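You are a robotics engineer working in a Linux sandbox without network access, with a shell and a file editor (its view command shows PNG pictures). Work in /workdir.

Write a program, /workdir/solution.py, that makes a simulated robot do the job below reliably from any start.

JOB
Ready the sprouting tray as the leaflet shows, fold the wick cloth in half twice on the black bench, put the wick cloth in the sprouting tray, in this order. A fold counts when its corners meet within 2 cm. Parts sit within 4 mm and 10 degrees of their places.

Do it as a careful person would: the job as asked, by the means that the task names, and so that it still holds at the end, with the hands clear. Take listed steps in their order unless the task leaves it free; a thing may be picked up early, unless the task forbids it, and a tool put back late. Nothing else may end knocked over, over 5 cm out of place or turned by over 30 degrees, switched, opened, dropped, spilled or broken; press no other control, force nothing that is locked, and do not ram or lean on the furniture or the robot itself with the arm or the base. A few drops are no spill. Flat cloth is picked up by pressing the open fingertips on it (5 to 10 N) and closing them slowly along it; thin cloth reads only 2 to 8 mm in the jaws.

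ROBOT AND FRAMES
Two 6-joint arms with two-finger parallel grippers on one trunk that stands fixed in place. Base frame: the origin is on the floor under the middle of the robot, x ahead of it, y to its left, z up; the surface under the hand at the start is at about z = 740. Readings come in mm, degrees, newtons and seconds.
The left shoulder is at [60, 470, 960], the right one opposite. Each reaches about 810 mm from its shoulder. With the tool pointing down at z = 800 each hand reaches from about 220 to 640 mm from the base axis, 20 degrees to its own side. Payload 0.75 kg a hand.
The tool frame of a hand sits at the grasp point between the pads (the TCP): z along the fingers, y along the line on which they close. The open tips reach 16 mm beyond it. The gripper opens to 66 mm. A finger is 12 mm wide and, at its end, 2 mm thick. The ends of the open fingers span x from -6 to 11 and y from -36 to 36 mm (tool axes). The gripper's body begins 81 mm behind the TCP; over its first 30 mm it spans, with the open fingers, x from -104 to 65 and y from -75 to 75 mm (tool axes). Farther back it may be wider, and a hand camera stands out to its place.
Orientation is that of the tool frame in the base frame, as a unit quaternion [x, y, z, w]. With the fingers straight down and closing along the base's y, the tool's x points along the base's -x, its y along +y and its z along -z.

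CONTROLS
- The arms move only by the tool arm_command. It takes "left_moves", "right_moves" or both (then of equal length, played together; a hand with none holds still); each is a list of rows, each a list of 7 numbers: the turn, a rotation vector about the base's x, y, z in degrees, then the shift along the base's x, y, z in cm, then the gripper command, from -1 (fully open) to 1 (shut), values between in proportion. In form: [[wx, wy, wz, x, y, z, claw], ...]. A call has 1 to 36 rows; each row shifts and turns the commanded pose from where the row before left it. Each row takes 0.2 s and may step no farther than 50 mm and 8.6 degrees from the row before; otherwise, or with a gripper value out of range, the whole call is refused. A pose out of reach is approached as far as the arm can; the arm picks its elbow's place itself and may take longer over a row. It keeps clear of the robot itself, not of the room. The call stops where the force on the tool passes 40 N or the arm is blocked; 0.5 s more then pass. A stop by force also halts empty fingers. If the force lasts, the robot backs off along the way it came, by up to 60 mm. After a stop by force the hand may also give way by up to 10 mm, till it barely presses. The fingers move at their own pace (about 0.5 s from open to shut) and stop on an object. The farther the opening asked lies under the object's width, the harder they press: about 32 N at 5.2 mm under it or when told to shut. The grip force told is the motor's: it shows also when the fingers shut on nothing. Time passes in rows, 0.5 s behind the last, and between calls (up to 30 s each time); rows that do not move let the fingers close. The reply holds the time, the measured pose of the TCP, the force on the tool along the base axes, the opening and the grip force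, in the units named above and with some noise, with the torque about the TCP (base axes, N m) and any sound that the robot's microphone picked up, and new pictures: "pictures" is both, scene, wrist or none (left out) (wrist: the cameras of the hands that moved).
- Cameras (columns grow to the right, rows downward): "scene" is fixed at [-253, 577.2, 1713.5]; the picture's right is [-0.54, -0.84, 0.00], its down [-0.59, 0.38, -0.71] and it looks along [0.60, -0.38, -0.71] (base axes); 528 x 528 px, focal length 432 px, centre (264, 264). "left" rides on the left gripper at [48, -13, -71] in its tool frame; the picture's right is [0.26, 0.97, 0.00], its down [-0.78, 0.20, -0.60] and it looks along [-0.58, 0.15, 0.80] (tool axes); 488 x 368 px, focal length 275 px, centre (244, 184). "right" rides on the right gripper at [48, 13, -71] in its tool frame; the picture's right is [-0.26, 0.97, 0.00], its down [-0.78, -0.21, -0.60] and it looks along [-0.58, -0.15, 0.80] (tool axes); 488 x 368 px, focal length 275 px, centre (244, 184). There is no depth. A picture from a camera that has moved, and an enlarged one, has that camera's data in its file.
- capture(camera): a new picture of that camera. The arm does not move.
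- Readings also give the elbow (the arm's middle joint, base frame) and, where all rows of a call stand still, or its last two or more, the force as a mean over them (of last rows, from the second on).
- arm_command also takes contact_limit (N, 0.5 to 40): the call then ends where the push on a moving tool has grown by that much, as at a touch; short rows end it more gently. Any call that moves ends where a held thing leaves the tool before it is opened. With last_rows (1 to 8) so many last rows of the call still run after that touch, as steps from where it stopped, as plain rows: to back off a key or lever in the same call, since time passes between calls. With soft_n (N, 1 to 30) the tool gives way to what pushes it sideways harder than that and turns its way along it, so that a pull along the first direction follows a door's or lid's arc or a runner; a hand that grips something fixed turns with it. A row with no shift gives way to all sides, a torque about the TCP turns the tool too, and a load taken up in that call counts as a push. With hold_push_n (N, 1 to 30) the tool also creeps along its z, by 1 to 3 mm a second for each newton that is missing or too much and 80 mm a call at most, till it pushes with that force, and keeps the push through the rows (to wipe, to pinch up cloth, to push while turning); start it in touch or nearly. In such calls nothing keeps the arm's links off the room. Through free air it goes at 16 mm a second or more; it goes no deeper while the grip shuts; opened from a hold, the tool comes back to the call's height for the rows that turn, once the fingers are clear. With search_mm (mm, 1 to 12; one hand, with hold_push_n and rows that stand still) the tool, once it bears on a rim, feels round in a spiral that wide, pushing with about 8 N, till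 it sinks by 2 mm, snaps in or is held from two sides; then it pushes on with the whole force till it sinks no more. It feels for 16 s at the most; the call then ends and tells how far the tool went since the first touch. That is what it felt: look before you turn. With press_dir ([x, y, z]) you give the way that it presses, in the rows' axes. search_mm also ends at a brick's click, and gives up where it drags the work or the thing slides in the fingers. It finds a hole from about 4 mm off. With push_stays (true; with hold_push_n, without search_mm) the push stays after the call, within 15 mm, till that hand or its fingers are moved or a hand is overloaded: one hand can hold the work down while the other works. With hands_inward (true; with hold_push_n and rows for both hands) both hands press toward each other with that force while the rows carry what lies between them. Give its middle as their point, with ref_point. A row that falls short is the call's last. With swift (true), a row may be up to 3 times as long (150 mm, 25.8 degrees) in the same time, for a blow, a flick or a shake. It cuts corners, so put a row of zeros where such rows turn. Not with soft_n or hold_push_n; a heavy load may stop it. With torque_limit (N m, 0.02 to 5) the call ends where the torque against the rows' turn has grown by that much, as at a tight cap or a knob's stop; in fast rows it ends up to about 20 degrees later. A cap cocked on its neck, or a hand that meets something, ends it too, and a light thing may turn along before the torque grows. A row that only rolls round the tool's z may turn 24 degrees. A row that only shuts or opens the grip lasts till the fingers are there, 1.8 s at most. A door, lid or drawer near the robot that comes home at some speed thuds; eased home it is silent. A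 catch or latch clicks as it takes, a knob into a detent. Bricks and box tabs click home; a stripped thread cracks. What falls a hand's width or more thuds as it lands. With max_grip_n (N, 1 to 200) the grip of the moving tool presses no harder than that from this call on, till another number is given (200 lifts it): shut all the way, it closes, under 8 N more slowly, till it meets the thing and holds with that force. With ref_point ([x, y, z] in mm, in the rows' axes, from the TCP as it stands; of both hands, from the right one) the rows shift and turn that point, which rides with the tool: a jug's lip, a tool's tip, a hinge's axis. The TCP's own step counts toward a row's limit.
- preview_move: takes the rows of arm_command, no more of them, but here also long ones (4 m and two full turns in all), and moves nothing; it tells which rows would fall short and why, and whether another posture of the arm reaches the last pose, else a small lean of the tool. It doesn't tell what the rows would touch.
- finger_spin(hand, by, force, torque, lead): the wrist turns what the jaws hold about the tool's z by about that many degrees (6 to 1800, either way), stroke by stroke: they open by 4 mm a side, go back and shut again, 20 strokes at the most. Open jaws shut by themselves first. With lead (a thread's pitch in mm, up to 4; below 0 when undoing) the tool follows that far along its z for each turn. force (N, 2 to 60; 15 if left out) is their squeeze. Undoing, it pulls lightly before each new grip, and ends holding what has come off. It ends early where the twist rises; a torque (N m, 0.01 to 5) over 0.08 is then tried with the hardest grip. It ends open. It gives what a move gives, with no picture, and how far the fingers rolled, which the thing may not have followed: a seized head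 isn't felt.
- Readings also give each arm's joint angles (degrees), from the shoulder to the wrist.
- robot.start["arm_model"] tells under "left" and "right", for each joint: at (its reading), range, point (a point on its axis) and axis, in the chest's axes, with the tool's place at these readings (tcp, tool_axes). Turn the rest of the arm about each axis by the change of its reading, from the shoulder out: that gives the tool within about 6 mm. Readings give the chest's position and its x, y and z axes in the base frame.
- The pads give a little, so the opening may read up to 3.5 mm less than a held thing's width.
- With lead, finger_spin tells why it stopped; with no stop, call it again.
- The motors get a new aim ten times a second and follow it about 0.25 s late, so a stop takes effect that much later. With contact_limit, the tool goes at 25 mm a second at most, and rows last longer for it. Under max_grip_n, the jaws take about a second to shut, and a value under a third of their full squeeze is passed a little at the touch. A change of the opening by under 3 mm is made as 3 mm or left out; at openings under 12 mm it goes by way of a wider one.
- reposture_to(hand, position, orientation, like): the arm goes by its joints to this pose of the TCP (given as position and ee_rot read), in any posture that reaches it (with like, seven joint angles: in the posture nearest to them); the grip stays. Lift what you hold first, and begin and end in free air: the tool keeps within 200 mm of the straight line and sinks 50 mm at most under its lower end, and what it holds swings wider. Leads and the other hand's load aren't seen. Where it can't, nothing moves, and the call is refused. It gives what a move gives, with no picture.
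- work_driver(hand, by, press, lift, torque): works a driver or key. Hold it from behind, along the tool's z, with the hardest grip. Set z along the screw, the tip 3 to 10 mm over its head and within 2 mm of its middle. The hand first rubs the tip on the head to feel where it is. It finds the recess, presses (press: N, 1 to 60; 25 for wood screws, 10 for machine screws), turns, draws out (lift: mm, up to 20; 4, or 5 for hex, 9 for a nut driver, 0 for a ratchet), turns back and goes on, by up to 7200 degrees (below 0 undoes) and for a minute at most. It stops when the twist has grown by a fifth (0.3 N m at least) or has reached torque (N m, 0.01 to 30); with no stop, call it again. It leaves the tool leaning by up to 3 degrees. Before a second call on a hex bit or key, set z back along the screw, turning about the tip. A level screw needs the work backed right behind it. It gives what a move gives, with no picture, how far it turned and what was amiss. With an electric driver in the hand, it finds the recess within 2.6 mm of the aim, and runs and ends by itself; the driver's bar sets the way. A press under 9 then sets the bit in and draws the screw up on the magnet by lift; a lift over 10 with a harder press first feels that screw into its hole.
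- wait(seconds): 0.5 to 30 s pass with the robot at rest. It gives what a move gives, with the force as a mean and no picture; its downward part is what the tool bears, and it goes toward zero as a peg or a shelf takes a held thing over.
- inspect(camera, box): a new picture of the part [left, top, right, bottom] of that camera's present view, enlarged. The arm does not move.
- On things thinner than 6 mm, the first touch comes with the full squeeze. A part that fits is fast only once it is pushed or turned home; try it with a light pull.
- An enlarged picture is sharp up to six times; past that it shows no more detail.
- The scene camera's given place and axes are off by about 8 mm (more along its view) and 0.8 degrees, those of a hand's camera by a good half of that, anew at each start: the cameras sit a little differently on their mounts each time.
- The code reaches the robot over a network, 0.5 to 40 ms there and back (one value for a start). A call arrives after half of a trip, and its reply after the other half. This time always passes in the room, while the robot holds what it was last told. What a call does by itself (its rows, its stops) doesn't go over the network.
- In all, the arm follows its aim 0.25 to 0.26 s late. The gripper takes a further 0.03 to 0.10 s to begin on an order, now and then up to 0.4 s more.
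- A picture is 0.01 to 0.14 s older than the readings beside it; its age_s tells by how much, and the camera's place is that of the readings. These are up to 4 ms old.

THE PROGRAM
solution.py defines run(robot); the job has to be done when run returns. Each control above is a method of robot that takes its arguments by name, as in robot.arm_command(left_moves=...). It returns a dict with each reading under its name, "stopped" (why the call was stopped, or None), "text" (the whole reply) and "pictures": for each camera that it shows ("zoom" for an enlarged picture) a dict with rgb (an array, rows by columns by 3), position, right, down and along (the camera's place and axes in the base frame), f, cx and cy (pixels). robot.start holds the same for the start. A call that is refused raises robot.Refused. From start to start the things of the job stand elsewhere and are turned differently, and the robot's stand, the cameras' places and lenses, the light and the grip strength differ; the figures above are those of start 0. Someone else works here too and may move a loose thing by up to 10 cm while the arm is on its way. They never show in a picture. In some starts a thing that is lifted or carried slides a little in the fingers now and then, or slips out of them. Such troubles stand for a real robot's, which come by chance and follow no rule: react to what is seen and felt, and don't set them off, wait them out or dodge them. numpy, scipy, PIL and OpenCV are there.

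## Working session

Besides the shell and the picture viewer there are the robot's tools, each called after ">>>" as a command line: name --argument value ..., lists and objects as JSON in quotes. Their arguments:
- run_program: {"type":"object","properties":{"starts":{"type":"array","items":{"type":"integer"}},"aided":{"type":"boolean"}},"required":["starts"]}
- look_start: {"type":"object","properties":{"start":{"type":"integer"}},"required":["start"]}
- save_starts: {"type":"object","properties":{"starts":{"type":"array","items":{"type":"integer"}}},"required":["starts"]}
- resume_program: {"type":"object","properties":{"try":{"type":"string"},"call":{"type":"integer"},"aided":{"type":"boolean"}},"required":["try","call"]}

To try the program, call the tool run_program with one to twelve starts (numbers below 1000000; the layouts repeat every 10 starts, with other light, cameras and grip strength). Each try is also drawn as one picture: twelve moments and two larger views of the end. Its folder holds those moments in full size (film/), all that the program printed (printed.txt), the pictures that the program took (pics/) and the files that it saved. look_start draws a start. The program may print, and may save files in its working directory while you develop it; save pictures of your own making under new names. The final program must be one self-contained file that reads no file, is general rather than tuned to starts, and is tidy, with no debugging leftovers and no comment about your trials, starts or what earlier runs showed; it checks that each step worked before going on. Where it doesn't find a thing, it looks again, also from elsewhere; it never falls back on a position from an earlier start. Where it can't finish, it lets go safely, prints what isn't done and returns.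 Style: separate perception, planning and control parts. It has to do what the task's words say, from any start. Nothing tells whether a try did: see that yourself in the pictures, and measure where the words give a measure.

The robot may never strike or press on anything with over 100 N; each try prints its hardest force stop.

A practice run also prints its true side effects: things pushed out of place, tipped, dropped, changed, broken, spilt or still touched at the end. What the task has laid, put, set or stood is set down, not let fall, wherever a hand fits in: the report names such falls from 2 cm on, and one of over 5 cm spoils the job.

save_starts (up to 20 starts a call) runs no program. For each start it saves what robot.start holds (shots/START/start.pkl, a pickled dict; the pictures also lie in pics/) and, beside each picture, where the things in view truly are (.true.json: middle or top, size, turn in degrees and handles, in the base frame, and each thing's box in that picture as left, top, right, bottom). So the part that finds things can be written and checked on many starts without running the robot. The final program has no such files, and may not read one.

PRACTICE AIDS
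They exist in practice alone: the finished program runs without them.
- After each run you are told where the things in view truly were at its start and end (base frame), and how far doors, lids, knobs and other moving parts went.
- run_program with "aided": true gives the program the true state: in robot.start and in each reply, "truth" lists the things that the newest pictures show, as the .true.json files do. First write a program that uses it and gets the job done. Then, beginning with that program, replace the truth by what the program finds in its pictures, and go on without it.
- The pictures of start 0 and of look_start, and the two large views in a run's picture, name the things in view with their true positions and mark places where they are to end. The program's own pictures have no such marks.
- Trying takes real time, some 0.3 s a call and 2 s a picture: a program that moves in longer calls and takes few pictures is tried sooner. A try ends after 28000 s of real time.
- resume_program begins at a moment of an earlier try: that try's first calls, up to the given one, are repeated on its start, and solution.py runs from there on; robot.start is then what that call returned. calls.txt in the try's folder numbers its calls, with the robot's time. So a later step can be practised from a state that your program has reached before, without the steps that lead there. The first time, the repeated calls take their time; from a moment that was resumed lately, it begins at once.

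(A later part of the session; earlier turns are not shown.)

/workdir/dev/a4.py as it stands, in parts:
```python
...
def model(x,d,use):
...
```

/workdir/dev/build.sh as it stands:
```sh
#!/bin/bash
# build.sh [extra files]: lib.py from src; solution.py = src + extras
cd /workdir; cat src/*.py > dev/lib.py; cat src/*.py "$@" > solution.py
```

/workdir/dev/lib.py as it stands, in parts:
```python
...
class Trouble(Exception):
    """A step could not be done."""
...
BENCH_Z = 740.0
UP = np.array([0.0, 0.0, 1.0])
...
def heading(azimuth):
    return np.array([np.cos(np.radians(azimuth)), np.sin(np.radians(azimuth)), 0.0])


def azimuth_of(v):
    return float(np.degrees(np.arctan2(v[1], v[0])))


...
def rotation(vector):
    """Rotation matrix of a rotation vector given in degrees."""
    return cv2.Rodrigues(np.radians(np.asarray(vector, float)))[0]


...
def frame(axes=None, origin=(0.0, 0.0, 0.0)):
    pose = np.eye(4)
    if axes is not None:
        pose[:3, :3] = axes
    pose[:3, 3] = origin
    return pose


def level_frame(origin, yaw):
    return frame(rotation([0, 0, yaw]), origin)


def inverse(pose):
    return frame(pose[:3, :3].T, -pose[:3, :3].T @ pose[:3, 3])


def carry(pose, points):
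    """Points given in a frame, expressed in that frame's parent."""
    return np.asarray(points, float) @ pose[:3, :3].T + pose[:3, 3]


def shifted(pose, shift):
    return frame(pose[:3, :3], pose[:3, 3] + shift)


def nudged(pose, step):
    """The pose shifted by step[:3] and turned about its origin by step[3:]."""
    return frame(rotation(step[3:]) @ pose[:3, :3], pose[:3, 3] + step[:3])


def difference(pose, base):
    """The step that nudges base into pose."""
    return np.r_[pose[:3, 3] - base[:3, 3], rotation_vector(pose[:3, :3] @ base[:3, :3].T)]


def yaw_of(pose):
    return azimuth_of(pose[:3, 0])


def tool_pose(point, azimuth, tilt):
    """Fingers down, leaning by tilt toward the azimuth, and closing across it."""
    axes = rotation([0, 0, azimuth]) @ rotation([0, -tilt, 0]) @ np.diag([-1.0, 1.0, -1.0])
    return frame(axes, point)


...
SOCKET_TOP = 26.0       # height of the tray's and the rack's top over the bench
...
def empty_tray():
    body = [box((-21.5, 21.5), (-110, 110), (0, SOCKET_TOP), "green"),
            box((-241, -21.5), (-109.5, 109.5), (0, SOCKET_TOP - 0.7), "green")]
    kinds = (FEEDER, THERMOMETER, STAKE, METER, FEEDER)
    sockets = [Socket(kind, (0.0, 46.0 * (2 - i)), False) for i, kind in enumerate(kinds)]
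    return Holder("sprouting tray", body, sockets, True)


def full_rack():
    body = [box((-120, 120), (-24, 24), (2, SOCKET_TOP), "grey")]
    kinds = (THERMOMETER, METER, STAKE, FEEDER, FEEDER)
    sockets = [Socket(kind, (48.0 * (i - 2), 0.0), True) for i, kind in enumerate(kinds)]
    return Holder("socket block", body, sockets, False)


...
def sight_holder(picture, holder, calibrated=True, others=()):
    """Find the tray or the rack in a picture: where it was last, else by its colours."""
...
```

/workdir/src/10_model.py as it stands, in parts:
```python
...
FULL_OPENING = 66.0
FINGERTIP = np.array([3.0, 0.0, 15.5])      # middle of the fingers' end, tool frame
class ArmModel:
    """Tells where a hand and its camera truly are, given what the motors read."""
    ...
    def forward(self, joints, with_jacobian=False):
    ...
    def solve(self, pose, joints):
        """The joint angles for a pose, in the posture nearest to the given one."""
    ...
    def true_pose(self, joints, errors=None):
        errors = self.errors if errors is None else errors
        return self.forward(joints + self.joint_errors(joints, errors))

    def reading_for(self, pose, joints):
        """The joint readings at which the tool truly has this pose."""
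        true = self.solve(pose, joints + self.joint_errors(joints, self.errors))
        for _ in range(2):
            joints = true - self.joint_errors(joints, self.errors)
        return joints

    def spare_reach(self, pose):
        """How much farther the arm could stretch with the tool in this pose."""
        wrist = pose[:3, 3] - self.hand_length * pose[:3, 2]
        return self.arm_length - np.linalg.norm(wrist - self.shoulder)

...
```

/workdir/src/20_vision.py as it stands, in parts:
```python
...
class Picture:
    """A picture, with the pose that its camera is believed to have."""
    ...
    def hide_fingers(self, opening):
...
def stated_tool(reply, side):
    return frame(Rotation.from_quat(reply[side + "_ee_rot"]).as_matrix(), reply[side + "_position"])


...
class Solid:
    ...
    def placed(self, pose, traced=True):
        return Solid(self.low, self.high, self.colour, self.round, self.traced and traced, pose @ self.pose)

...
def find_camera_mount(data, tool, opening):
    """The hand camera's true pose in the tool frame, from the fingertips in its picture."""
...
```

View /workdir/view/a.png

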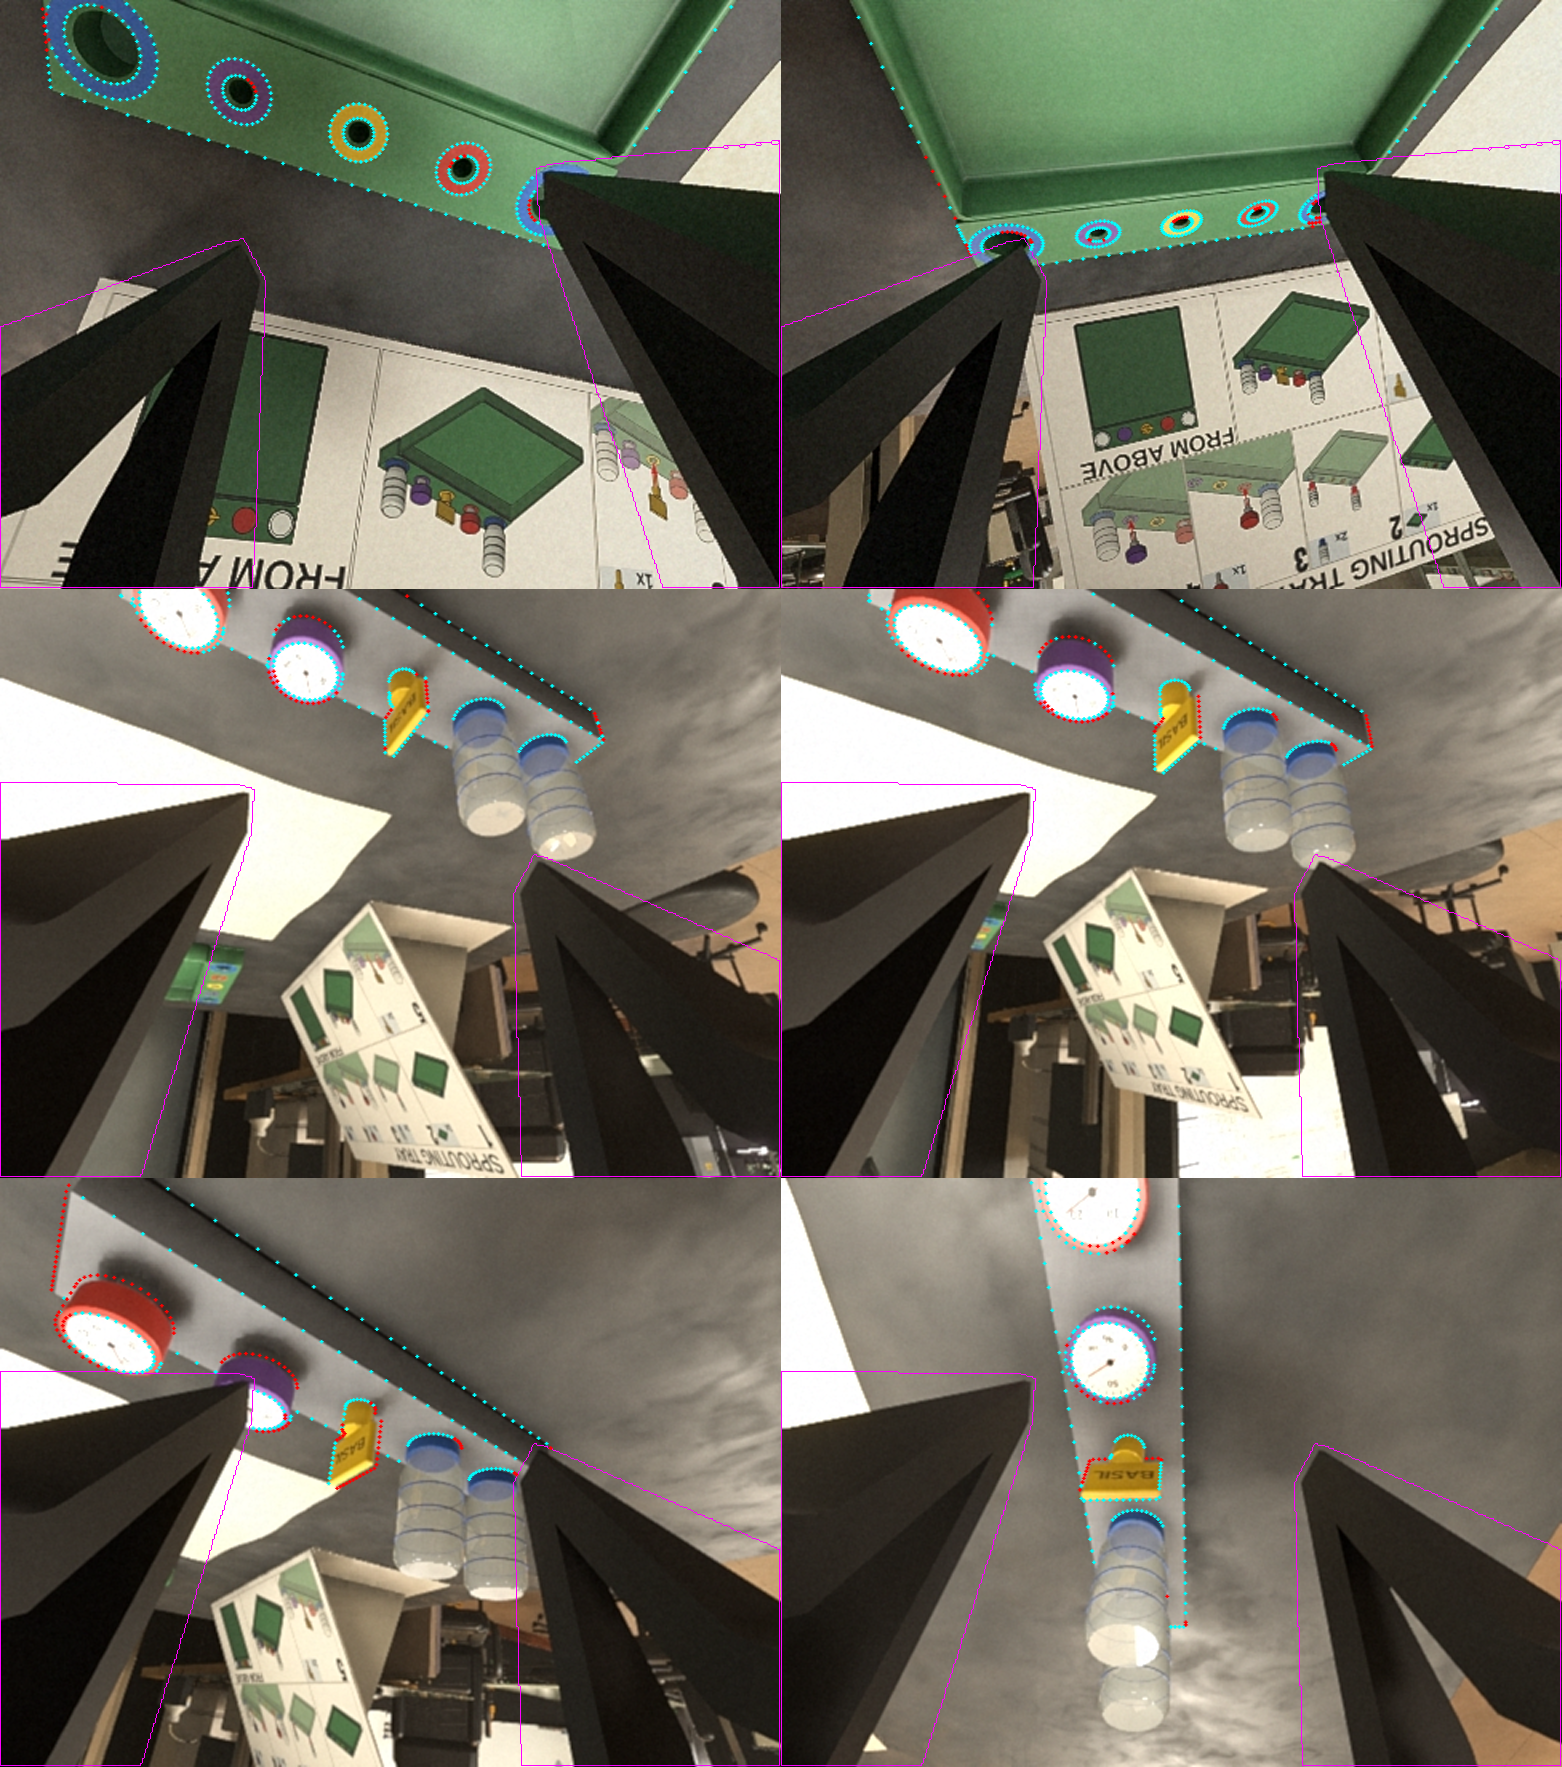

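```bash
cd /workdir/src; cat > 50_control.py <<'EOF'
# ============================================================================
# Control: moving the hands
# ============================================================================

PLAY = np.array([0.27, 0.72, 0.38, 0.15, 0.18, 0.1])     # a joint's lag behind its command, by friction
STIFFNESS = np.array([0.75, 4.0, 3.5, 0.18, 0.65, 0.18])  # N m per degree
FAST, STEADY, SLOW = 38.0, 18.0, 6.0                      # mm per row
SHUT = 0.0


def spaced(routes, speed):
    """Poses, one for each row, along routes that are travelled together with a gentle start and stop."""
    def length(a, b):
        step = difference(b, a)
        return max(np.linalg.norm(step[:3]), 5.5 * np.linalg.norm(step[3:]), 1e-3)

    legs = np.max([[length(a, b) for a, b in zip(route, route[1:])] for route in routes], 0)
    marks = np.r_[0.0, np.cumsum(legs)]
    count = int(np.ceil(marks[-1] / speed)) + (marks[-1] > 0.6 * speed) + (marks[-1] > 3 * speed)
    pace = np.minimum(np.minimum(np.arange(count) + 0.7, count - 0.5 - np.arange(count)) / 2.0, 1.0)
    rows = [[] for _ in routes]
    for done in np.cumsum(pace) / pace.sum() * marks[-1]:
        leg = min(np.searchsorted(marks, done) - 1, len(legs) - 1)
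        for route, poses in zip(routes, rows):
            poses.append(nudged(route[leg], difference(route[leg + 1], route[leg]) * (done - marks[leg]) / legs[leg]))
    return rows


class Hand:
    """One arm with its gripper and camera. All its poses are true ones, not readings."""

    def __init__(self, body, side):
        self.body, self.side = body, side
        self.model = ArmModel(body.robot.start, side)
        self.slack = np.zeros(6)      # where in the friction's play each joint's command lies
        self.sag = np.zeros(6)        # what is added to the commands to bear the load
        self.load = 0.0
        self.aperture = FULL_OPENING
        self.read(body.robot.start)

    def read(self, reply):
        rough = np.array(reply[self.side + "_joint angles"], float)[ArmModel.JOINTS]
        self.joints = self.model.solve(stated_tool(reply, self.side), rough)
        self.opening = float(reply[self.side + "_width"])
        self.force = np.array(reply[self.side + "_ft_force"], float)

    @property
    def pose(self):
        return self.model.true_pose(self.joints)

    @property
    def tip(self):
        return carry(self.pose, FINGERTIP)

    def commands(self, poses):
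        """Joint commands, from the present one on, that overcome friction and load along the poses."""
        joints, slack = self.joints, self.slack
        commands = [joints + slack + self.sag]
        for pose in poses:
            previous, joints = joints, self.model.reading_for(pose, joints)
            slack = np.clip(slack + 8.0 * (joints - previous), -PLAY, PLAY)
            lever = np.degrees(self.model.forward(joints, True)[1][2]) / 1000.0
            self.sag = self.load * lever / STIFFNESS
            commands.append(joints + slack + self.sag)
        self.slack = slack
        return commands

    def picture(self, data):
        picture = Picture(data, self.pose @ self.model.mount)
        picture.tool, picture.joints = self.pose, self.joints
        picture.hide_fingers(self.opening)
        return picture

    def look(self, window=None):
        """A new picture; with a window (left, top, right, bottom) an enlarged one."""
        if window is None:
            return self.picture(self.body.call("capture", camera=self.side)["pictures"][self.side])
        box = [int(edge) for edge in window]
        return self.picture(self.body.call("inspect", camera=self.side, box=box)["pictures"]["zoom"])

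    def move(self, *poses, speed=FAST, **options):
        return self.body.move({self: poses}, speed, **options)

    def shift(self, vector, speed=STEADY, **options):
        return self.move(shifted(self.pose, vector), speed=speed, **options)

    def set_opening(self, opening, rows=1):
        self.body.set_openings({self: opening}, rows)

    def settle(self, pose, point=FINGERTIP, level=0.8, height=1.5):
        """Bring a point that rides with the tool to where it is in the pose; the wrist does the last of it."""
        goal = carry(pose, point)
        for _ in range(7):
            now = self.pose
            miss = goal - carry(now, point)
            askew = np.linalg.norm(difference(pose, now)[3:])
            if abs(miss[2]) > height or np.linalg.norm(miss[:2]) > 3.5 or askew > 1.8:
                self.move(pose, speed=STEADY)
            elif np.linalg.norm(miss[:2]) > level:
                wrist = now[:3, 3] - self.model.hand_length * now[:3, 2]
                lever = carry(now, point) - wrist
                step = np.r_[miss[:2], -(miss[:2] @ lever[:2]) / lever[2]]
                turn = rotation(np.degrees(np.cross(lever, step)) / (lever @ lever))
                self.move(frame(turn, wrist - turn @ wrist) @ now, speed=STEADY)
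            else:
                return True
        return False


class Body:
    """Both hands, and the calls to the robot."""

    def __init__(self, robot):
        self.robot = robot
        self.hands = {side: Hand(self, side) for side in ("left", "right")}

    def call(self, control, **arguments):
        reply = getattr(self.robot, control)(**arguments)
        for hand in self.hands.values():
            if hand.side + "_position" in reply:
                hand.read(reply)
        return reply

    def move(self, routes, speed=FAST, **options):
        """Move hands together through their poses. Returns why the move was stopped, or None."""
        tracks = spaced([[hand.pose, *poses] for hand, poses in routes.items()], speed)
        return self.follow(dict(zip(routes, tracks)), **options)

    def follow(self, tracks, **options):
        """Move hands together through poses that lie a row apart."""
        before = {hand: (hand.joints, hand.slack) for hand in tracks}
        steps, goals = {}, {}
        for hand, poses in tracks.items():
            commands = hand.commands(poses)
            goals[hand] = commands[-1] - hand.slack - hand.sag
            aims = [hand.model.forward(joints) for joints in commands]
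            steps[hand] = np.array([difference(b, a) for a, b in zip(aims, aims[1:])])
        pieces = np.max([np.maximum(np.linalg.norm(s[:, :3], axis=1) / 49.0, np.linalg.norm(s[:, 3:], axis=1) / 8.4)
                         for s in steps.values()], 0).astype(int) + 1
        rows = {hand: [self.row(step, hand.aperture) for step in np.repeat(s / pieces[:, None], pieces, 0)]
                for hand, s in steps.items()}
        stopped = self.send(rows, **options)
        for hand, (joints, slack) in before.items():
            moved = hand.joints - joints
            short = np.zeros(6) if stopped else goals[hand] - hand.joints
            stuck = np.abs(moved) < 0.08
            hand.slack = np.where(stuck, np.clip(hand.slack + short, -0.85 * PLAY, 0.85 * PLAY), hand.slack)
        return stopped

    def set_openings(self, openings, count=1):
        rows = {hand: [self.row(np.zeros(6), width) for width in np.linspace(hand.aperture, opening, count + 1)[1:]]
                for hand, opening in openings.items()}
        for hand, opening in openings.items():
            hand.aperture = opening
        self.send(rows)
        if any(opening == SHUT and hand.opening > 60 for hand, opening in openings.items()):
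            self.call("wait", seconds=0.5)

    def send(self, rows, **options):
        for first in range(0, len(next(iter(rows.values()))), 36):
            moves = {hand.side + "_moves": some[first:first + 36] for hand, some in rows.items()}
            stopped = self.call("arm_command", **moves, **options)["stopped"]
            if stopped:
                return stopped
        return None

    @staticmethod
    def row(step, opening):
        claw = np.clip(1.0 - 2.0 * opening / FULL_OPENING, -1.0, 1.0)
        return [float(value) for value in (*step[3:], *(step[:3] / 10.0), claw)]


EOF
cat > 60_plan.py <<'EOF'
# ============================================================================
# Planning: poses for looking, gripping and travelling
# ============================================================================

TRAVEL_Z = 930.0        # the fingertips clear everything but the leaflet at this height


def bearing(hand, point):
    return azimuth_of(np.asarray(point) - hand.model.shoulder)


def aimed(point, azimuth, tilt, offset=FINGERTIP):
    """The tool pose that puts a point of the tool frame on a point of the room."""
    return tool_pose(point, azimuth, tilt) @ frame(None, -np.asarray(offset, float))


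def least_tilt(hand, places, tilt, offset=FINGERTIP, spare=14.0):
    """The least tilt, from the given one on, with which the hand reaches each (point, azimuth)."""
    for lean in np.arange(tilt, 44.0):
        if all(hand.model.spare_reach(aimed(point, azimuth, lean, offset)) > spare for point, azimuth in places):
            return lean
    raise Trouble(f"the {hand.side} hand cannot reach {np.round(places[0][0])}")


def view_pose(hand, point, azimuth, tilt, offset):
    """A pose from which the camera sees the point at the given place of the tool frame."""
    for _ in range(12):
        pose = aimed(point, azimuth, tilt, offset)
        if hand.model.spare_reach(pose) > 10.0:
            break
        tilt, offset = min(tilt + 3.0, 40.0), np.add(offset, [-4.0, 0.0, 4.0])
    return pose


def within_reach(hand, pose):
    """The pose, drawn toward the shoulder as far as is needed."""
    missing = 8.0 - hand.model.spare_reach(pose)
    return shifted(pose, -heading(bearing(hand, pose[:3, 3])) * 1.1 * max(missing, 0.0))


def raised(hand, pose, z):
    """The pose with the fingertips at least that high."""
    return within_reach(hand, shifted(pose, UP * max(0.0, z - carry(pose, FINGERTIP)[2])))


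def backed(pose, distance):
    return pose @ frame(None, [0.0, 0.0, -distance])


def over(hand, pose, z=TRAVEL_Z):
    """A route to the pose that crosses the bench at that height."""
    return [raised(hand, hand.pose, z), raised(hand, pose, z), pose]


def rest_pose(hand):
    side = np.sign(hand.model.shoulder[1])
    return tool_pose(hand.model.shoulder + [330.0, -70.0 * side, 40.0], -10.0 * side, 0.0)


EOF
cat > 70_parts.py <<'EOF'
# ============================================================================
# The job: readying the tray
# ============================================================================

RACK_WEIGHT = 5.5
RACK_GRIP_Z = 8.0


def search(hand, holder, calibrated=True):
    """Look for the tray or the rack from one place after another, and note where it is."""
    side = np.sign(hand.model.shoulder[1])
    spots = [(560, 240), (560, 400), (560, 80), (420, 240), (420, 400), (420, 80), (660, 300), (560, 540)]
    if side < 0:
        spots = [(590, 400), (560, 250), (560, 540), (420, 400), (420, 250), (500, 80), (420, 540), (680, 400)]
    spots = [np.array([x, side * y, BENCH_Z]) for x, y in spots]
    if holder.pose is not None:
        spots.insert(0, holder.pose[:3, 3])
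    for spot in spots:
        hand.move(*over(hand, view_pose(hand, spot, bearing(hand, spot) * 0.6, 0.0, (-130, 0, 270))))
        sighting = sight_holder(hand.look(), holder, calibrated)
        if sighting:
            holder.pose = sighting.pose
            return sighting
    raise Trouble(f"the {holder.name} was not found")


def calibrate(body, pairs):
    """Each hand looks at its holder from several sides, which shows the errors of its readings."""
    sightings = {hand: [search(hand, holder, False)] for hand, holder in pairs.items()}
    views = [(0, 4, (-35, 0, 150)), (42, 22, (-10, 0, 135)), (0, 30, (-15, 0, 135)), (-42, 22, (-10, 0, 135)),
             (-20, 0, (-20, 0, 130))]
    for turn, tilt, offset in views:
        routes = {}
        for hand, holder in pairs.items():
            point = carry(holder.pose, UP * SOCKET_TOP)
            routes[hand] = [view_pose(hand, point, bearing(hand, point) + turn, tilt, offset)]
        body.move(routes)
        for hand, holder in pairs.items():
            sighting = sight_holder(hand.look(), holder, False)
            if sighting:
                sightings[hand].append(sighting)
                holder.pose = sighting.pose
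    for hand, holder in pairs.items():
        holder.pose, misfit = hand.model.calibrate(sightings[hand])
        note("calibrated", hand.side, len(sightings[hand]), hand.model.errors, misfit, holder.pose[:3, 3],
             [round(s.share, 2) for s in sightings[hand]])


def locate(hand, holder, others=()):
    """Measure the holder's pose from where the hand is. Returns how far it is from where it was believed."""
    sighting = sight_holder(hand.look(), holder, others=others)
    if sighting is None:
        return None
    step = difference(sighting.pose, holder.pose)
    note("  locate", holder.name, step, sighting.matched, sighting.share)
    holder.pose = sighting.pose
    return max(np.linalg.norm(step[:3]), 2.0 * abs(step[5]))


def close_in(hand, holder, goal, distance, others=lambda: ()):
    """Go to the pose goal() backed off by a distance, and look, till the holder is where it was believed."""
    for _ in range(4):
        hand.move(*over(hand, backed(goal(), distance), min(TRAVEL_Z - 60, hand.tip[2] + 60)))
        moved = locate(hand, holder, others())
        if moved is None:
            search(hand, holder)
        elif moved < 12.0:
            return
    raise Trouble(f"the {holder.name} could not be kept in view")


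def rack_grip(rack_pose, tilt):
    return rack_pose @ aimed([4.0, 0.0, RACK_GRIP_Z], 0.0, tilt)


def move_rack(hand, rack, place):
    """Carry the rack, just clear of the bench, to a new pose. Returns where it was taken from."""
    def tilt():
        return least_tilt(hand, [(carry(p, [4, 0, RACK_GRIP_Z]), yaw_of(p)) for p in (rack.pose, place)], 8.0)

    hand.set_opening(FULL_OPENING)
    close_in(hand, rack, lambda: rack_grip(rack.pose, tilt()), 110.0)
    grip = rack_grip(rack.pose, tilt())
    hand.move(shifted(grip, UP * 60), shifted(grip, UP * 26))
    locate(hand, rack)
    grip = rack_grip(rack.pose, tilt())
    hand.settle(shifted(grip, UP * 24), level=2.0, height=4.0)
    hand.move(grip, speed=SLOW)
    hand.settle(grip, level=1.5, height=2.5)
    hand.set_opening(SHUT, 3)
    note("rack gripped", hand.opening, difference(hand.pose, grip))
    origin = rack.pose
    held = inverse(hand.pose) @ rack.pose
    hand.load = RACK_WEIGHT
    start = shifted(hand.pose, UP * 24)
    hand.move(start, speed=SLOW)
    note("rack lifted", difference(hand.pose, start), hand.force)
    hand.look()
    down = place @ inverse(held)
    hand.move(start, shifted(down, UP * 24), speed=STEADY)
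    note("rack carried", difference(hand.pose, shifted(down, UP * 24)), hand.force)
    hand.look()
    hand.move(shifted(down, UP * 4), speed=SLOW)
    note("rack low", difference(hand.pose, down), hand.force)
    hand.load = 0.0
    hand.move(down, speed=SLOW)
    note("rack down", difference(hand.pose, down), hand.force)
    hand.set_opening(FULL_OPENING, 3)
    rack.pose = place
    hand.move(shifted(hand.pose, UP * 60), backed(down, 130.0))
    locate(hand, rack)
    return origin


def part_grip(kind, turn, tilt):
    """The tool's pose in the part's frame."""
    return aimed(UP * kind.grip_height, turn, tilt)


def transfer(hand, rack, slot, tray, socket, turn):
    kind = slot.kind
    places = [(carry(h.pose @ s.seat, UP * (kind.grip_height + 30)), yaw_of(h.pose) + turn)
              for h, s in ((rack, slot), (tray, socket))]
    grip = part_grip(kind, turn, least_tilt(hand, places, 24.0 if turn else 16.0))
    hand.aperture = kind.width + 18.0
    hand.move(*over(hand, backed(rack.pose @ slot.seat @ grip, 90.0)))
    close_in(hand, rack, lambda: rack.pose @ slot.seat @ grip, 90.0)
    above = kind.height - kind.grip_height + 8.0
    hand.move(backed(rack.pose @ slot.seat @ grip, above))
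    locate(hand, rack)
    goal = rack.pose @ slot.seat @ grip
    hand.move(goal, speed=SLOW)
    note("settled", hand.settle(goal, height=1.2), difference(hand.pose, goal))
    hand.set_opening(SHUT, 3)
    held = inverse(hand.pose) @ rack.pose @ slot.seat
    note(kind.name, "gripped", hand.opening, difference(hand.pose, goal))
    hand.look()
    hand.shift(UP * 32, SLOW)
    slot.filled = False
    hand.look((130, 0, 358, 230))

    def carried():
        return [solid.placed(hand.pose @ held) for solid in kind.solids]

    def seated():
        return tray.pose @ socket.seat @ inverse(held)

    hand.move(shifted(hand.pose, UP * 45), within_reach(hand, shifted(backed(seated(), 30), UP * 60)))
    locate(hand, tray, carried())
    foot = held[:3, 3]
    hand.move(shifted(seated(), UP * 28), speed=STEADY)
    locate(hand, tray, carried())
    hand.look((130, 0, 358, 230))
    hover = shifted(seated(), UP * 23)
    note("settled", hand.settle(hover, foot, 0.7, 2.0), carry(hand.pose, foot) - carry(hover, foot))
    hand.look()
    for depth in (12, -2):
        goal = carry(tray.pose @ socket.seat, UP * depth)
        hand.shift(goal - carry(hand.pose, foot), SLOW)
        note("  down", carry(hand.pose, foot) - carry(tray.pose @ socket.seat, [0, 0, 0]), hand.force)
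    hand.set_opening(kind.width + 9.0, 2)
    socket.filled = True
    hand.move(backed(hand.pose, above + 5), backed(hand.pose, 100), speed=STEADY)
    locate(hand, tray)


def ready_tray(body, tray):
    left, right = body.hands["left"], body.hands["right"]
    rack = full_rack()
    calibrate(body, {left: rack, right: tray})
    origin = move_rack(left, rack, level_frame([425.0, -15.0, BENCH_Z], 5.0))
    left.move(*over(left, rest_pose(left)))
    for slot, socket, turn in ((3, 4, 0.0), (4, 0, 0.0), (0, 1, 42.0), (1, 3, -42.0), (2, 2, 0.0)):
        transfer(right, rack, rack.sockets[slot], tray, tray.sockets[socket], turn)
    move_rack(left, rack, origin)


EOF
cat > 90_run.py <<'EOF'
def note(*words):
    pass


def run(robot):
    body = Body(robot)
    for hand in body.hands.values():
        hand.model.mount, _ = find_camera_mount(robot.start["pictures"][hand.side],
                                                stated_tool(robot.start, hand.side), hand.opening)
    tray = empty_tray()
    ready_tray(body, tray)
EOF
cat > ../dev/debug.py <<'EOF'


# ---- development harness
import pickle, traceback
np.set_printoptions(precision=1, suppress=True, linewidth=200)
LOG=[]; STATE={}
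def note(*words):
    with open('notes.txt','a') as f:
        f.write('[%d %.0fs] '%(len(LOG)-1,STATE.get('t',0))+' '.join(('%.2f'%w if isinstance(w,(float,np.floating)) else str(w)) for w in words)+'\n')
def truth(name):
    return STATE.get('truth',{}).get(name)
class Logged:
    def __init__(s,r):
        s._r=r; s.start=r.start; s.Refused=r.Refused; LOG.append(('start',{},r.start))
    def __getattr__(s,n):
        def f(**k):
            o=getattr(s._r,n)(**k); LOG.append((n,k,o)); STATE['t']=o.get('time_s',STATE.get('t',0))
            if o.get('stopped'): note('   stop:',o['stopped'][:110])
            for l in o['text'].split('\n'):
                if 'sound' in l or 'heard' in l or 'short' in l: note('   text:',l[:160])
            for t in o.get('truth',[]): STATE.setdefault('truth',{})[t['name']+(' top' if 'top' in t else '')]=t
            return o
        return f
def harness(job):
    def run(robot):
        try: job(Logged(robot))
        except Exception: print(traceback.format_exc()[-900:])
        finally: pickle.dump(LOG,open('log.pkl','wb'))
    return run
run=harness(run)
EOF
../dev/build.sh dev/debug.py
```

```text
(no output)
```

>>> run_program --starts '[0]' --aided true

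```text
start 0: the program ran to its end; ended at 124 s after 100 calls; force stops 0; side effects: none; picture: runs/010_start0/film.png
truly, at the start (base frame, mm): sprouting tray middle [499.0, -375.0, 753.0], turned -83.0 degrees; drip feeder middle [655.0, 222.0, 789.0], turned -88.0 degrees; dial thermometer middle [463.0, 215.0, 769.0], turned -88.0 degrees; name stake middle [559.0, 219.0, 774.0], turned -88.0 degrees; moisture meter middle [511.0, 217.0, 769.0], turned -88.0 degrees; drip feeder middle [607.0, 220.0, 789.0], turned -88.0 degrees; wick cloth middle [486.0, -56.0, 740.0], its own corners [[325.0, 97.0, 741.0], [333.0, -206.0, 741.0], [637.0, -203.0, 741.0], [629.0, 99.0, 741.0]], 100% lying open; black bench top [615.0, -95.0, 740.0], turned -90.0 degrees; sprouting tray top [477.0, -378.0, 744.0], turned -83.0 degrees; leaflet middle [811.0, -233.0, 873.0], turned -82.0 degrees
truly, at the end (base frame, mm): sprouting tray middle [499.0, -375.0, 753.0], turned -83.0 degrees; drip feeder middle [520.0, 0.0, 789.0], turned -85.0 degrees; dial thermometer middle [329.0, -18.0, 770.0], turned -84.0 degrees; name stake middle [424.0, -9.0, 775.0], turned -85.0 degrees; moisture meter middle [376.0, -14.0, 770.0], turned -85.0 degrees; drip feeder middle [619.0, -453.0, 789.0], turned -75.0 degrees; wick cloth middle [486.0, -56.0, 740.0], its own corners [[325.0, 97.0, 741.0], [333.0, -205.0, 741.0], [637.0, -203.0, 741.0], [629.0, 100.0, 741.0]], 100% lying open; black bench top [615.0, -95.0, 740.0], turned -90.0 degrees; sprouting tray top [477.0, -378.0, 744.0], turned -83.0 degrees; socket block middle [424.0, -9.0, 754.0], turned -85.0 degrees
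Traceback (most recent call last):
  File "solution.py", line 1117, in run
    try: job(Logged(robot))
         ~~~^^^^^^^^^^^^^^^
  File "solution.py", line 1091, in run
    ready_tray(body, tray)
    ~~~~~~~~~~^^^^^^^^^^^^
  File "solution.py", line 1077, in ready_tray
    transfer(right, rack, rack.sockets[slot], tray, tray.sockets[socket], turn)
    ~~~~~~~~^^^^^^^^^^^^^^^^^^^^^^^^^^^^^^^^^^^^^^^^^^^^^^^^^^^^^^^^^^^^^^^^^^^
  File "solution.py", line 1030, in transfer
    close_in(hand, rack, lambda: rack.pose @ slot.seat @ grip, 90.0)
    ~~~~~~~~^^^^^^^^^^^^^^^^^^^^^^^^^^^^^^^^^^^^^^^^^^^^^^^^^^^^^^^^
  File "solution.py", line 972, in close_in
    raise Trouble(f"the {holder.name} could not be kept in view")
<run_path>.Trouble: the socket block could not be kept in view
```

```bash
cd /workdir; cat runs/010_start0/notes.txt
```

```text
[21 23s] calibrated left 6 [ 0.  -0.  -0.3  1.9 -1.2  0.5 -0.4  0.8] 2.70 [559.5 212.7 740. ] [0.72, 0.81, 0.81, 0.81, 0.73, 0.79]
[21 23s] calibrated right 6 [ 0.   0.1 -0.4  1.7  3.9  0.6  0.2  0.1] 2.84 [ 594.  -355.7  740. ] [0.75, 0.88, 0.92, 0.9, 0.92, 0.91]
[24 28s]   locate socket block [-0.9 -0.6 -1.7 -0.5 -0.4 -0.2] 127 0.90
[26 29s]   locate socket block [-0.   1.4 -1.6  0.5  0.6 -0.1] 99 0.77
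[30 34s] rack gripped 47.90 [ 0.9  0.4  0.3 -0.1 -0.   0.1]
[31 36s] rack lifted [ 0.1  1.6 -3.4  0.6  0.3 -0.1] [  4.5  -2.3 -10.1]
[33 40s] rack carried [ 3.7  1.7  3.6  0.7 -1.2 -0.4] [-10.2  16.4  -1.6]
[35 42s] rack low [ 0.9 -1.3  5.4 -0.5 -0.6  0.2] [ 1.5 -2.2 -2.3]
[36 43s] rack down [-2.6  1.1 -2.8 -0.   0.8  0.6] [-4.6  5.5  4.4]
[39 46s]   locate socket block [-3.   1.6  0.8 -0.1 -0.4  0.5] 123 0.87
[63 78s]   locate socket block [ 4.7  0.4  0.3  0.2 -0.9 -0.6] 51 0.89
[67 83s] settled True [-0.1 -0.4  0.2  0.5 -0.1 -0.4]
[68 85s] drip feeder gripped 30.40 [ 1.2  0.2  0.4  0.7 -0.3 -0.3]
[73 92s]   locate sprouting tray [-0.1 -0.1  0.3 -0.   0.2  0.2] 109 0.83
[75 94s]   locate sprouting tray [ 0.3  0.  -0.6  0.1 -0.  -0.2] 139 0.89
[77 95s] settled True [0.1 0.2 0.6]
[79 96s]   down [-0.5  0.3 12.8] [2.1 0.2 2.5]
[80 97s]   down [0.3 0.1 0.6] [3.3 1.4 6.6]
[83 100s]   locate sprouting tray [-0.5 -0.2  1.  -0.   0.2  0. ] 150 0.91
```

```bash
cd /workdir && ls && ls dev src runs && wc -l src/*.py && cat src/00_geometry.py src/10_model.py
```

```text
dev
pics
runs
shots
solution.py
src
start0
view
dev:
a1.py
a2.py
a3.py
a4.py
a5.py
a6.py
base.py
build.sh
cam.py
debug.py
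e1.py
e2.py
e3.py
e4.py
e5.py
e6.py
fit.py
kin.py
lib.py
mont.py
t1.py
t2.py
util.py

runs:
002_start1
002_start5
003_start1
004_start0
005_start0
006_start0
007_start0
007_start13
008_start0
009_start0
009_start21
010_start0

src:
00_geometry.py
10_model.py
20_vision.py
30_things.py
50_control.py
60_plan.py
70_parts.py
90_run.py
  102 src/00_geometry.py
  112 src/10_model.py
  296 src/20_vision.py
  162 src/30_things.py
  172 src/50_control.py
   59 src/60_plan.py
  177 src/70_parts.py
   11 src/90_run.py
 1091 total
"""Ready the sprouting tray, fold the wick cloth twice and lay it in the tray.

Lengths are in mm, angles in degrees, poses are 4x4 matrices in the base frame.
The file has five parts: geometry, the robot's model, perception, control, and
the planning and steps of the job.
"""
from dataclasses import dataclass, field

import cv2
import numpy as np
from scipy.ndimage import gaussian_filter1d
from scipy.optimize import least_squares
from scipy.spatial.transform import Rotation


class Trouble(Exception):
    """A step could not be done."""


# ============================================================================
# Geometry
# ============================================================================

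BENCH_Z = 740.0
UP = np.array([0.0, 0.0, 1.0])


def unit(v):
    v = np.asarray(v, float)
    return v / np.maximum(np.linalg.norm(v, axis=-1, keepdims=True), 1e-12)


def wrap(angle):
    return (angle + 180.0) % 360.0 - 180.0


def heading(azimuth):
    return np.array([np.cos(np.radians(azimuth)), np.sin(np.radians(azimuth)), 0.0])


def azimuth_of(v):
    return float(np.degrees(np.arctan2(v[1], v[0])))


def angle_between(a, b):
    return float(np.degrees(np.arccos(np.clip(unit(a) @ unit(b), -1.0, 1.0))))


def rotation(vector):
    """Rotation matrix of a rotation vector given in degrees."""
    return cv2.Rodrigues(np.radians(np.asarray(vector, float)))[0]


def rotation_vector(matrix):
    return Rotation.from_matrix(matrix).as_rotvec(degrees=True)


def frame(axes=None, origin=(0.0, 0.0, 0.0)):
    pose = np.eye(4)
    if axes is not None:
        pose[:3, :3] = axes
    pose[:3, 3] = origin
    return pose


def level_frame(origin, yaw):
    return frame(rotation([0, 0, yaw]), origin)


def inverse(pose):
    return frame(pose[:3, :3].T, -pose[:3, :3].T @ pose[:3, 3])


def carry(pose, points):
    """Points given in a frame, expressed in that frame's parent."""
    return np.asarray(points, float) @ pose[:3, :3].T + pose[:3, 3]


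def shifted(pose, shift):
    return frame(pose[:3, :3], pose[:3, 3] + shift)


def nudged(pose, step):
    """The pose shifted by step[:3] and turned about its origin by step[3:]."""
    return frame(rotation(step[3:]) @ pose[:3, :3], pose[:3, 3] + step[:3])


def difference(pose, base):
    """The step that nudges base into pose."""
    return np.r_[pose[:3, 3] - base[:3, 3], rotation_vector(pose[:3, :3] @ base[:3, :3].T)]


def yaw_of(pose):
    return azimuth_of(pose[:3, 0])


def tool_pose(point, azimuth, tilt):
    """Fingers down, leaning by tilt toward the azimuth, and closing across it."""
    axes = rotation([0, 0, azimuth]) @ rotation([0, -tilt, 0]) @ np.diag([-1.0, 1.0, -1.0])
    return frame(axes, point)


# ============================================================================
# The robot's model: kinematics and the errors of its readings
# ============================================================================

FULL_OPENING = 66.0
FINGERTIP = np.array([3.0, 0.0, 15.5])      # middle of the fingers' end, tool frame


class ArmModel:
    """Tells where a hand and its camera truly are, given what the motors read."""

    JOINTS = [0, 1, 3, 4, 5, 6]
    OFFSET_SPREAD = np.array([0.7, 2.0, 2.0, 2.5, 3.0, 2.5])
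    BEND_SPREAD = np.array([1.0, 1.0])
    MOUNT_TURN_SPREAD = 0.3

    def __init__(self, start, side):
        data = start["arm_model"][side]
        chest = np.array(start["chest position"], float)
        self.home = np.array(data["at"], float)[self.JOINTS]
        self.limits = np.array(data["range"], float)[self.JOINTS]
        self.points = np.array(data["point"], float)[self.JOINTS] + chest
        self.axes = unit(np.array(data["axis"], float)[self.JOINTS])
        axes = Rotation.from_matrix(np.array(data["tool_axes"]).T).as_matrix()
        self.tool = frame(axes, data["tcp"] + chest)
        self.shoulder = self.points[1]
        self.hand_length = np.linalg.norm(self.tool[:3, 3] - self.points[4])
        self.arm_length = (np.linalg.norm(self.points[2] - self.points[1])
                           + np.linalg.norm(self.points[4] - self.points[2]))
        self.errors = np.zeros(8)
        self.mount = np.eye(4)

    def forward(self, joints, with_jacobian=False):
        pose, axes, points = np.eye(4), [], []
        for axis, point, angle in zip(self.axes, self.points, joints - self.home):
            axes.append(pose[:3, :3] @ axis)
            points.append(carry(pose, point))
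            turn = rotation(axis * angle)
            pose = pose @ frame(turn, point - turn @ point)
        pose = pose @ self.tool
        if not with_jacobian:
            return pose
        linear = np.radians(np.cross(axes, pose[:3, 3] - points))
        return pose, np.vstack([linear.T, np.transpose(axes)])

    def solve(self, pose, joints):
        """The joint angles for a pose, in the posture nearest to the given one."""
        weights = np.array([1.0, 1.0, 1.0, 3.0, 3.0, 3.0])
        joints = np.array(joints, float)
        for _ in range(60):
            now, jacobian = self.forward(joints, True)
            miss = difference(pose, now) * weights
            if np.abs(miss).max() < 0.01:
                break
            jacobian = jacobian * weights[:, None]
            step = np.linalg.solve(jacobian.T @ jacobian + 0.01 * np.eye(6), jacobian.T @ miss)
            joints += step * min(1.0, 12.0 / np.abs(step).max())
        return joints

    def joint_errors(self, joints, errors):
        """Fixed offsets, and the bend of shoulder and elbow under their weight."""
        upper = np.sin(np.radians(joints[1] + 11.0))
        fore = np.sin(np.radians(joints[1] + joints[2]))
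        bend = np.zeros(6)
        bend[1] = errors[6] * (0.6 * upper + 0.4 * fore)
        bend[2] = errors[7] * fore
        return errors[:6] + bend

    def true_pose(self, joints, errors=None):
        errors = self.errors if errors is None else errors
        return self.forward(joints + self.joint_errors(joints, errors))

    def reading_for(self, pose, joints):
        """The joint readings at which the tool truly has this pose."""
        true = self.solve(pose, joints + self.joint_errors(joints, self.errors))
        for _ in range(2):
            joints = true - self.joint_errors(joints, self.errors)
        return joints

    def spare_reach(self, pose):
        """How much farther the arm could stretch with the tool in this pose."""
        wrist = pose[:3, 3] - self.hand_length * pose[:3, 2]
        return self.arm_length - np.linalg.norm(wrist - self.shoulder)

    def calibrate(self, sightings):
        """Fit the errors to sightings of one thing that stands still on the bench.

        Returns the thing's pose and the worst remaining misfit, in standard deviations.
        """
        play = np.diag(np.array([0.8, 0.8, 0.8, 0.2, 0.2, 0.2]) ** 2)
        whiten = [np.linalg.cholesky(np.linalg.inv(s.covariance + play)).T for s in sightings]
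        seen = [inverse(s.picture.camera) @ s.pose for s in sightings]
        last = sightings[-1].pose
        spread = np.r_[self.OFFSET_SPREAD, self.BEND_SPREAD, [self.MOUNT_TURN_SPREAD] * 3]

        def turned_mount(x):
            return frame(rotation(x[8:11]), FINGERTIP) @ frame(None, -FINGERTIP) @ self.mount

        def thing(x):
            return level_frame([last[0, 3] + x[11], last[1, 3] + x[12], BENCH_Z], yaw_of(last) + x[13])

        def misfit(x):
            mount, place = turned_mount(x), thing(x)
            parts = [w @ difference(self.true_pose(s.picture.joints, x[:8]) @ mount @ relative, place)
                     for s, relative, w in zip(sightings, seen, whiten)]
            return np.concatenate(parts + [x[:11] / spread])

        best = least_squares(misfit, np.r_[self.errors, np.zeros(6)], loss="soft_l1", f_scale=2.0)
        self.errors, self.mount = best.x[:8], turned_mount(best.x)
        return thing(best.x), float(np.abs(best.fun).max())
```

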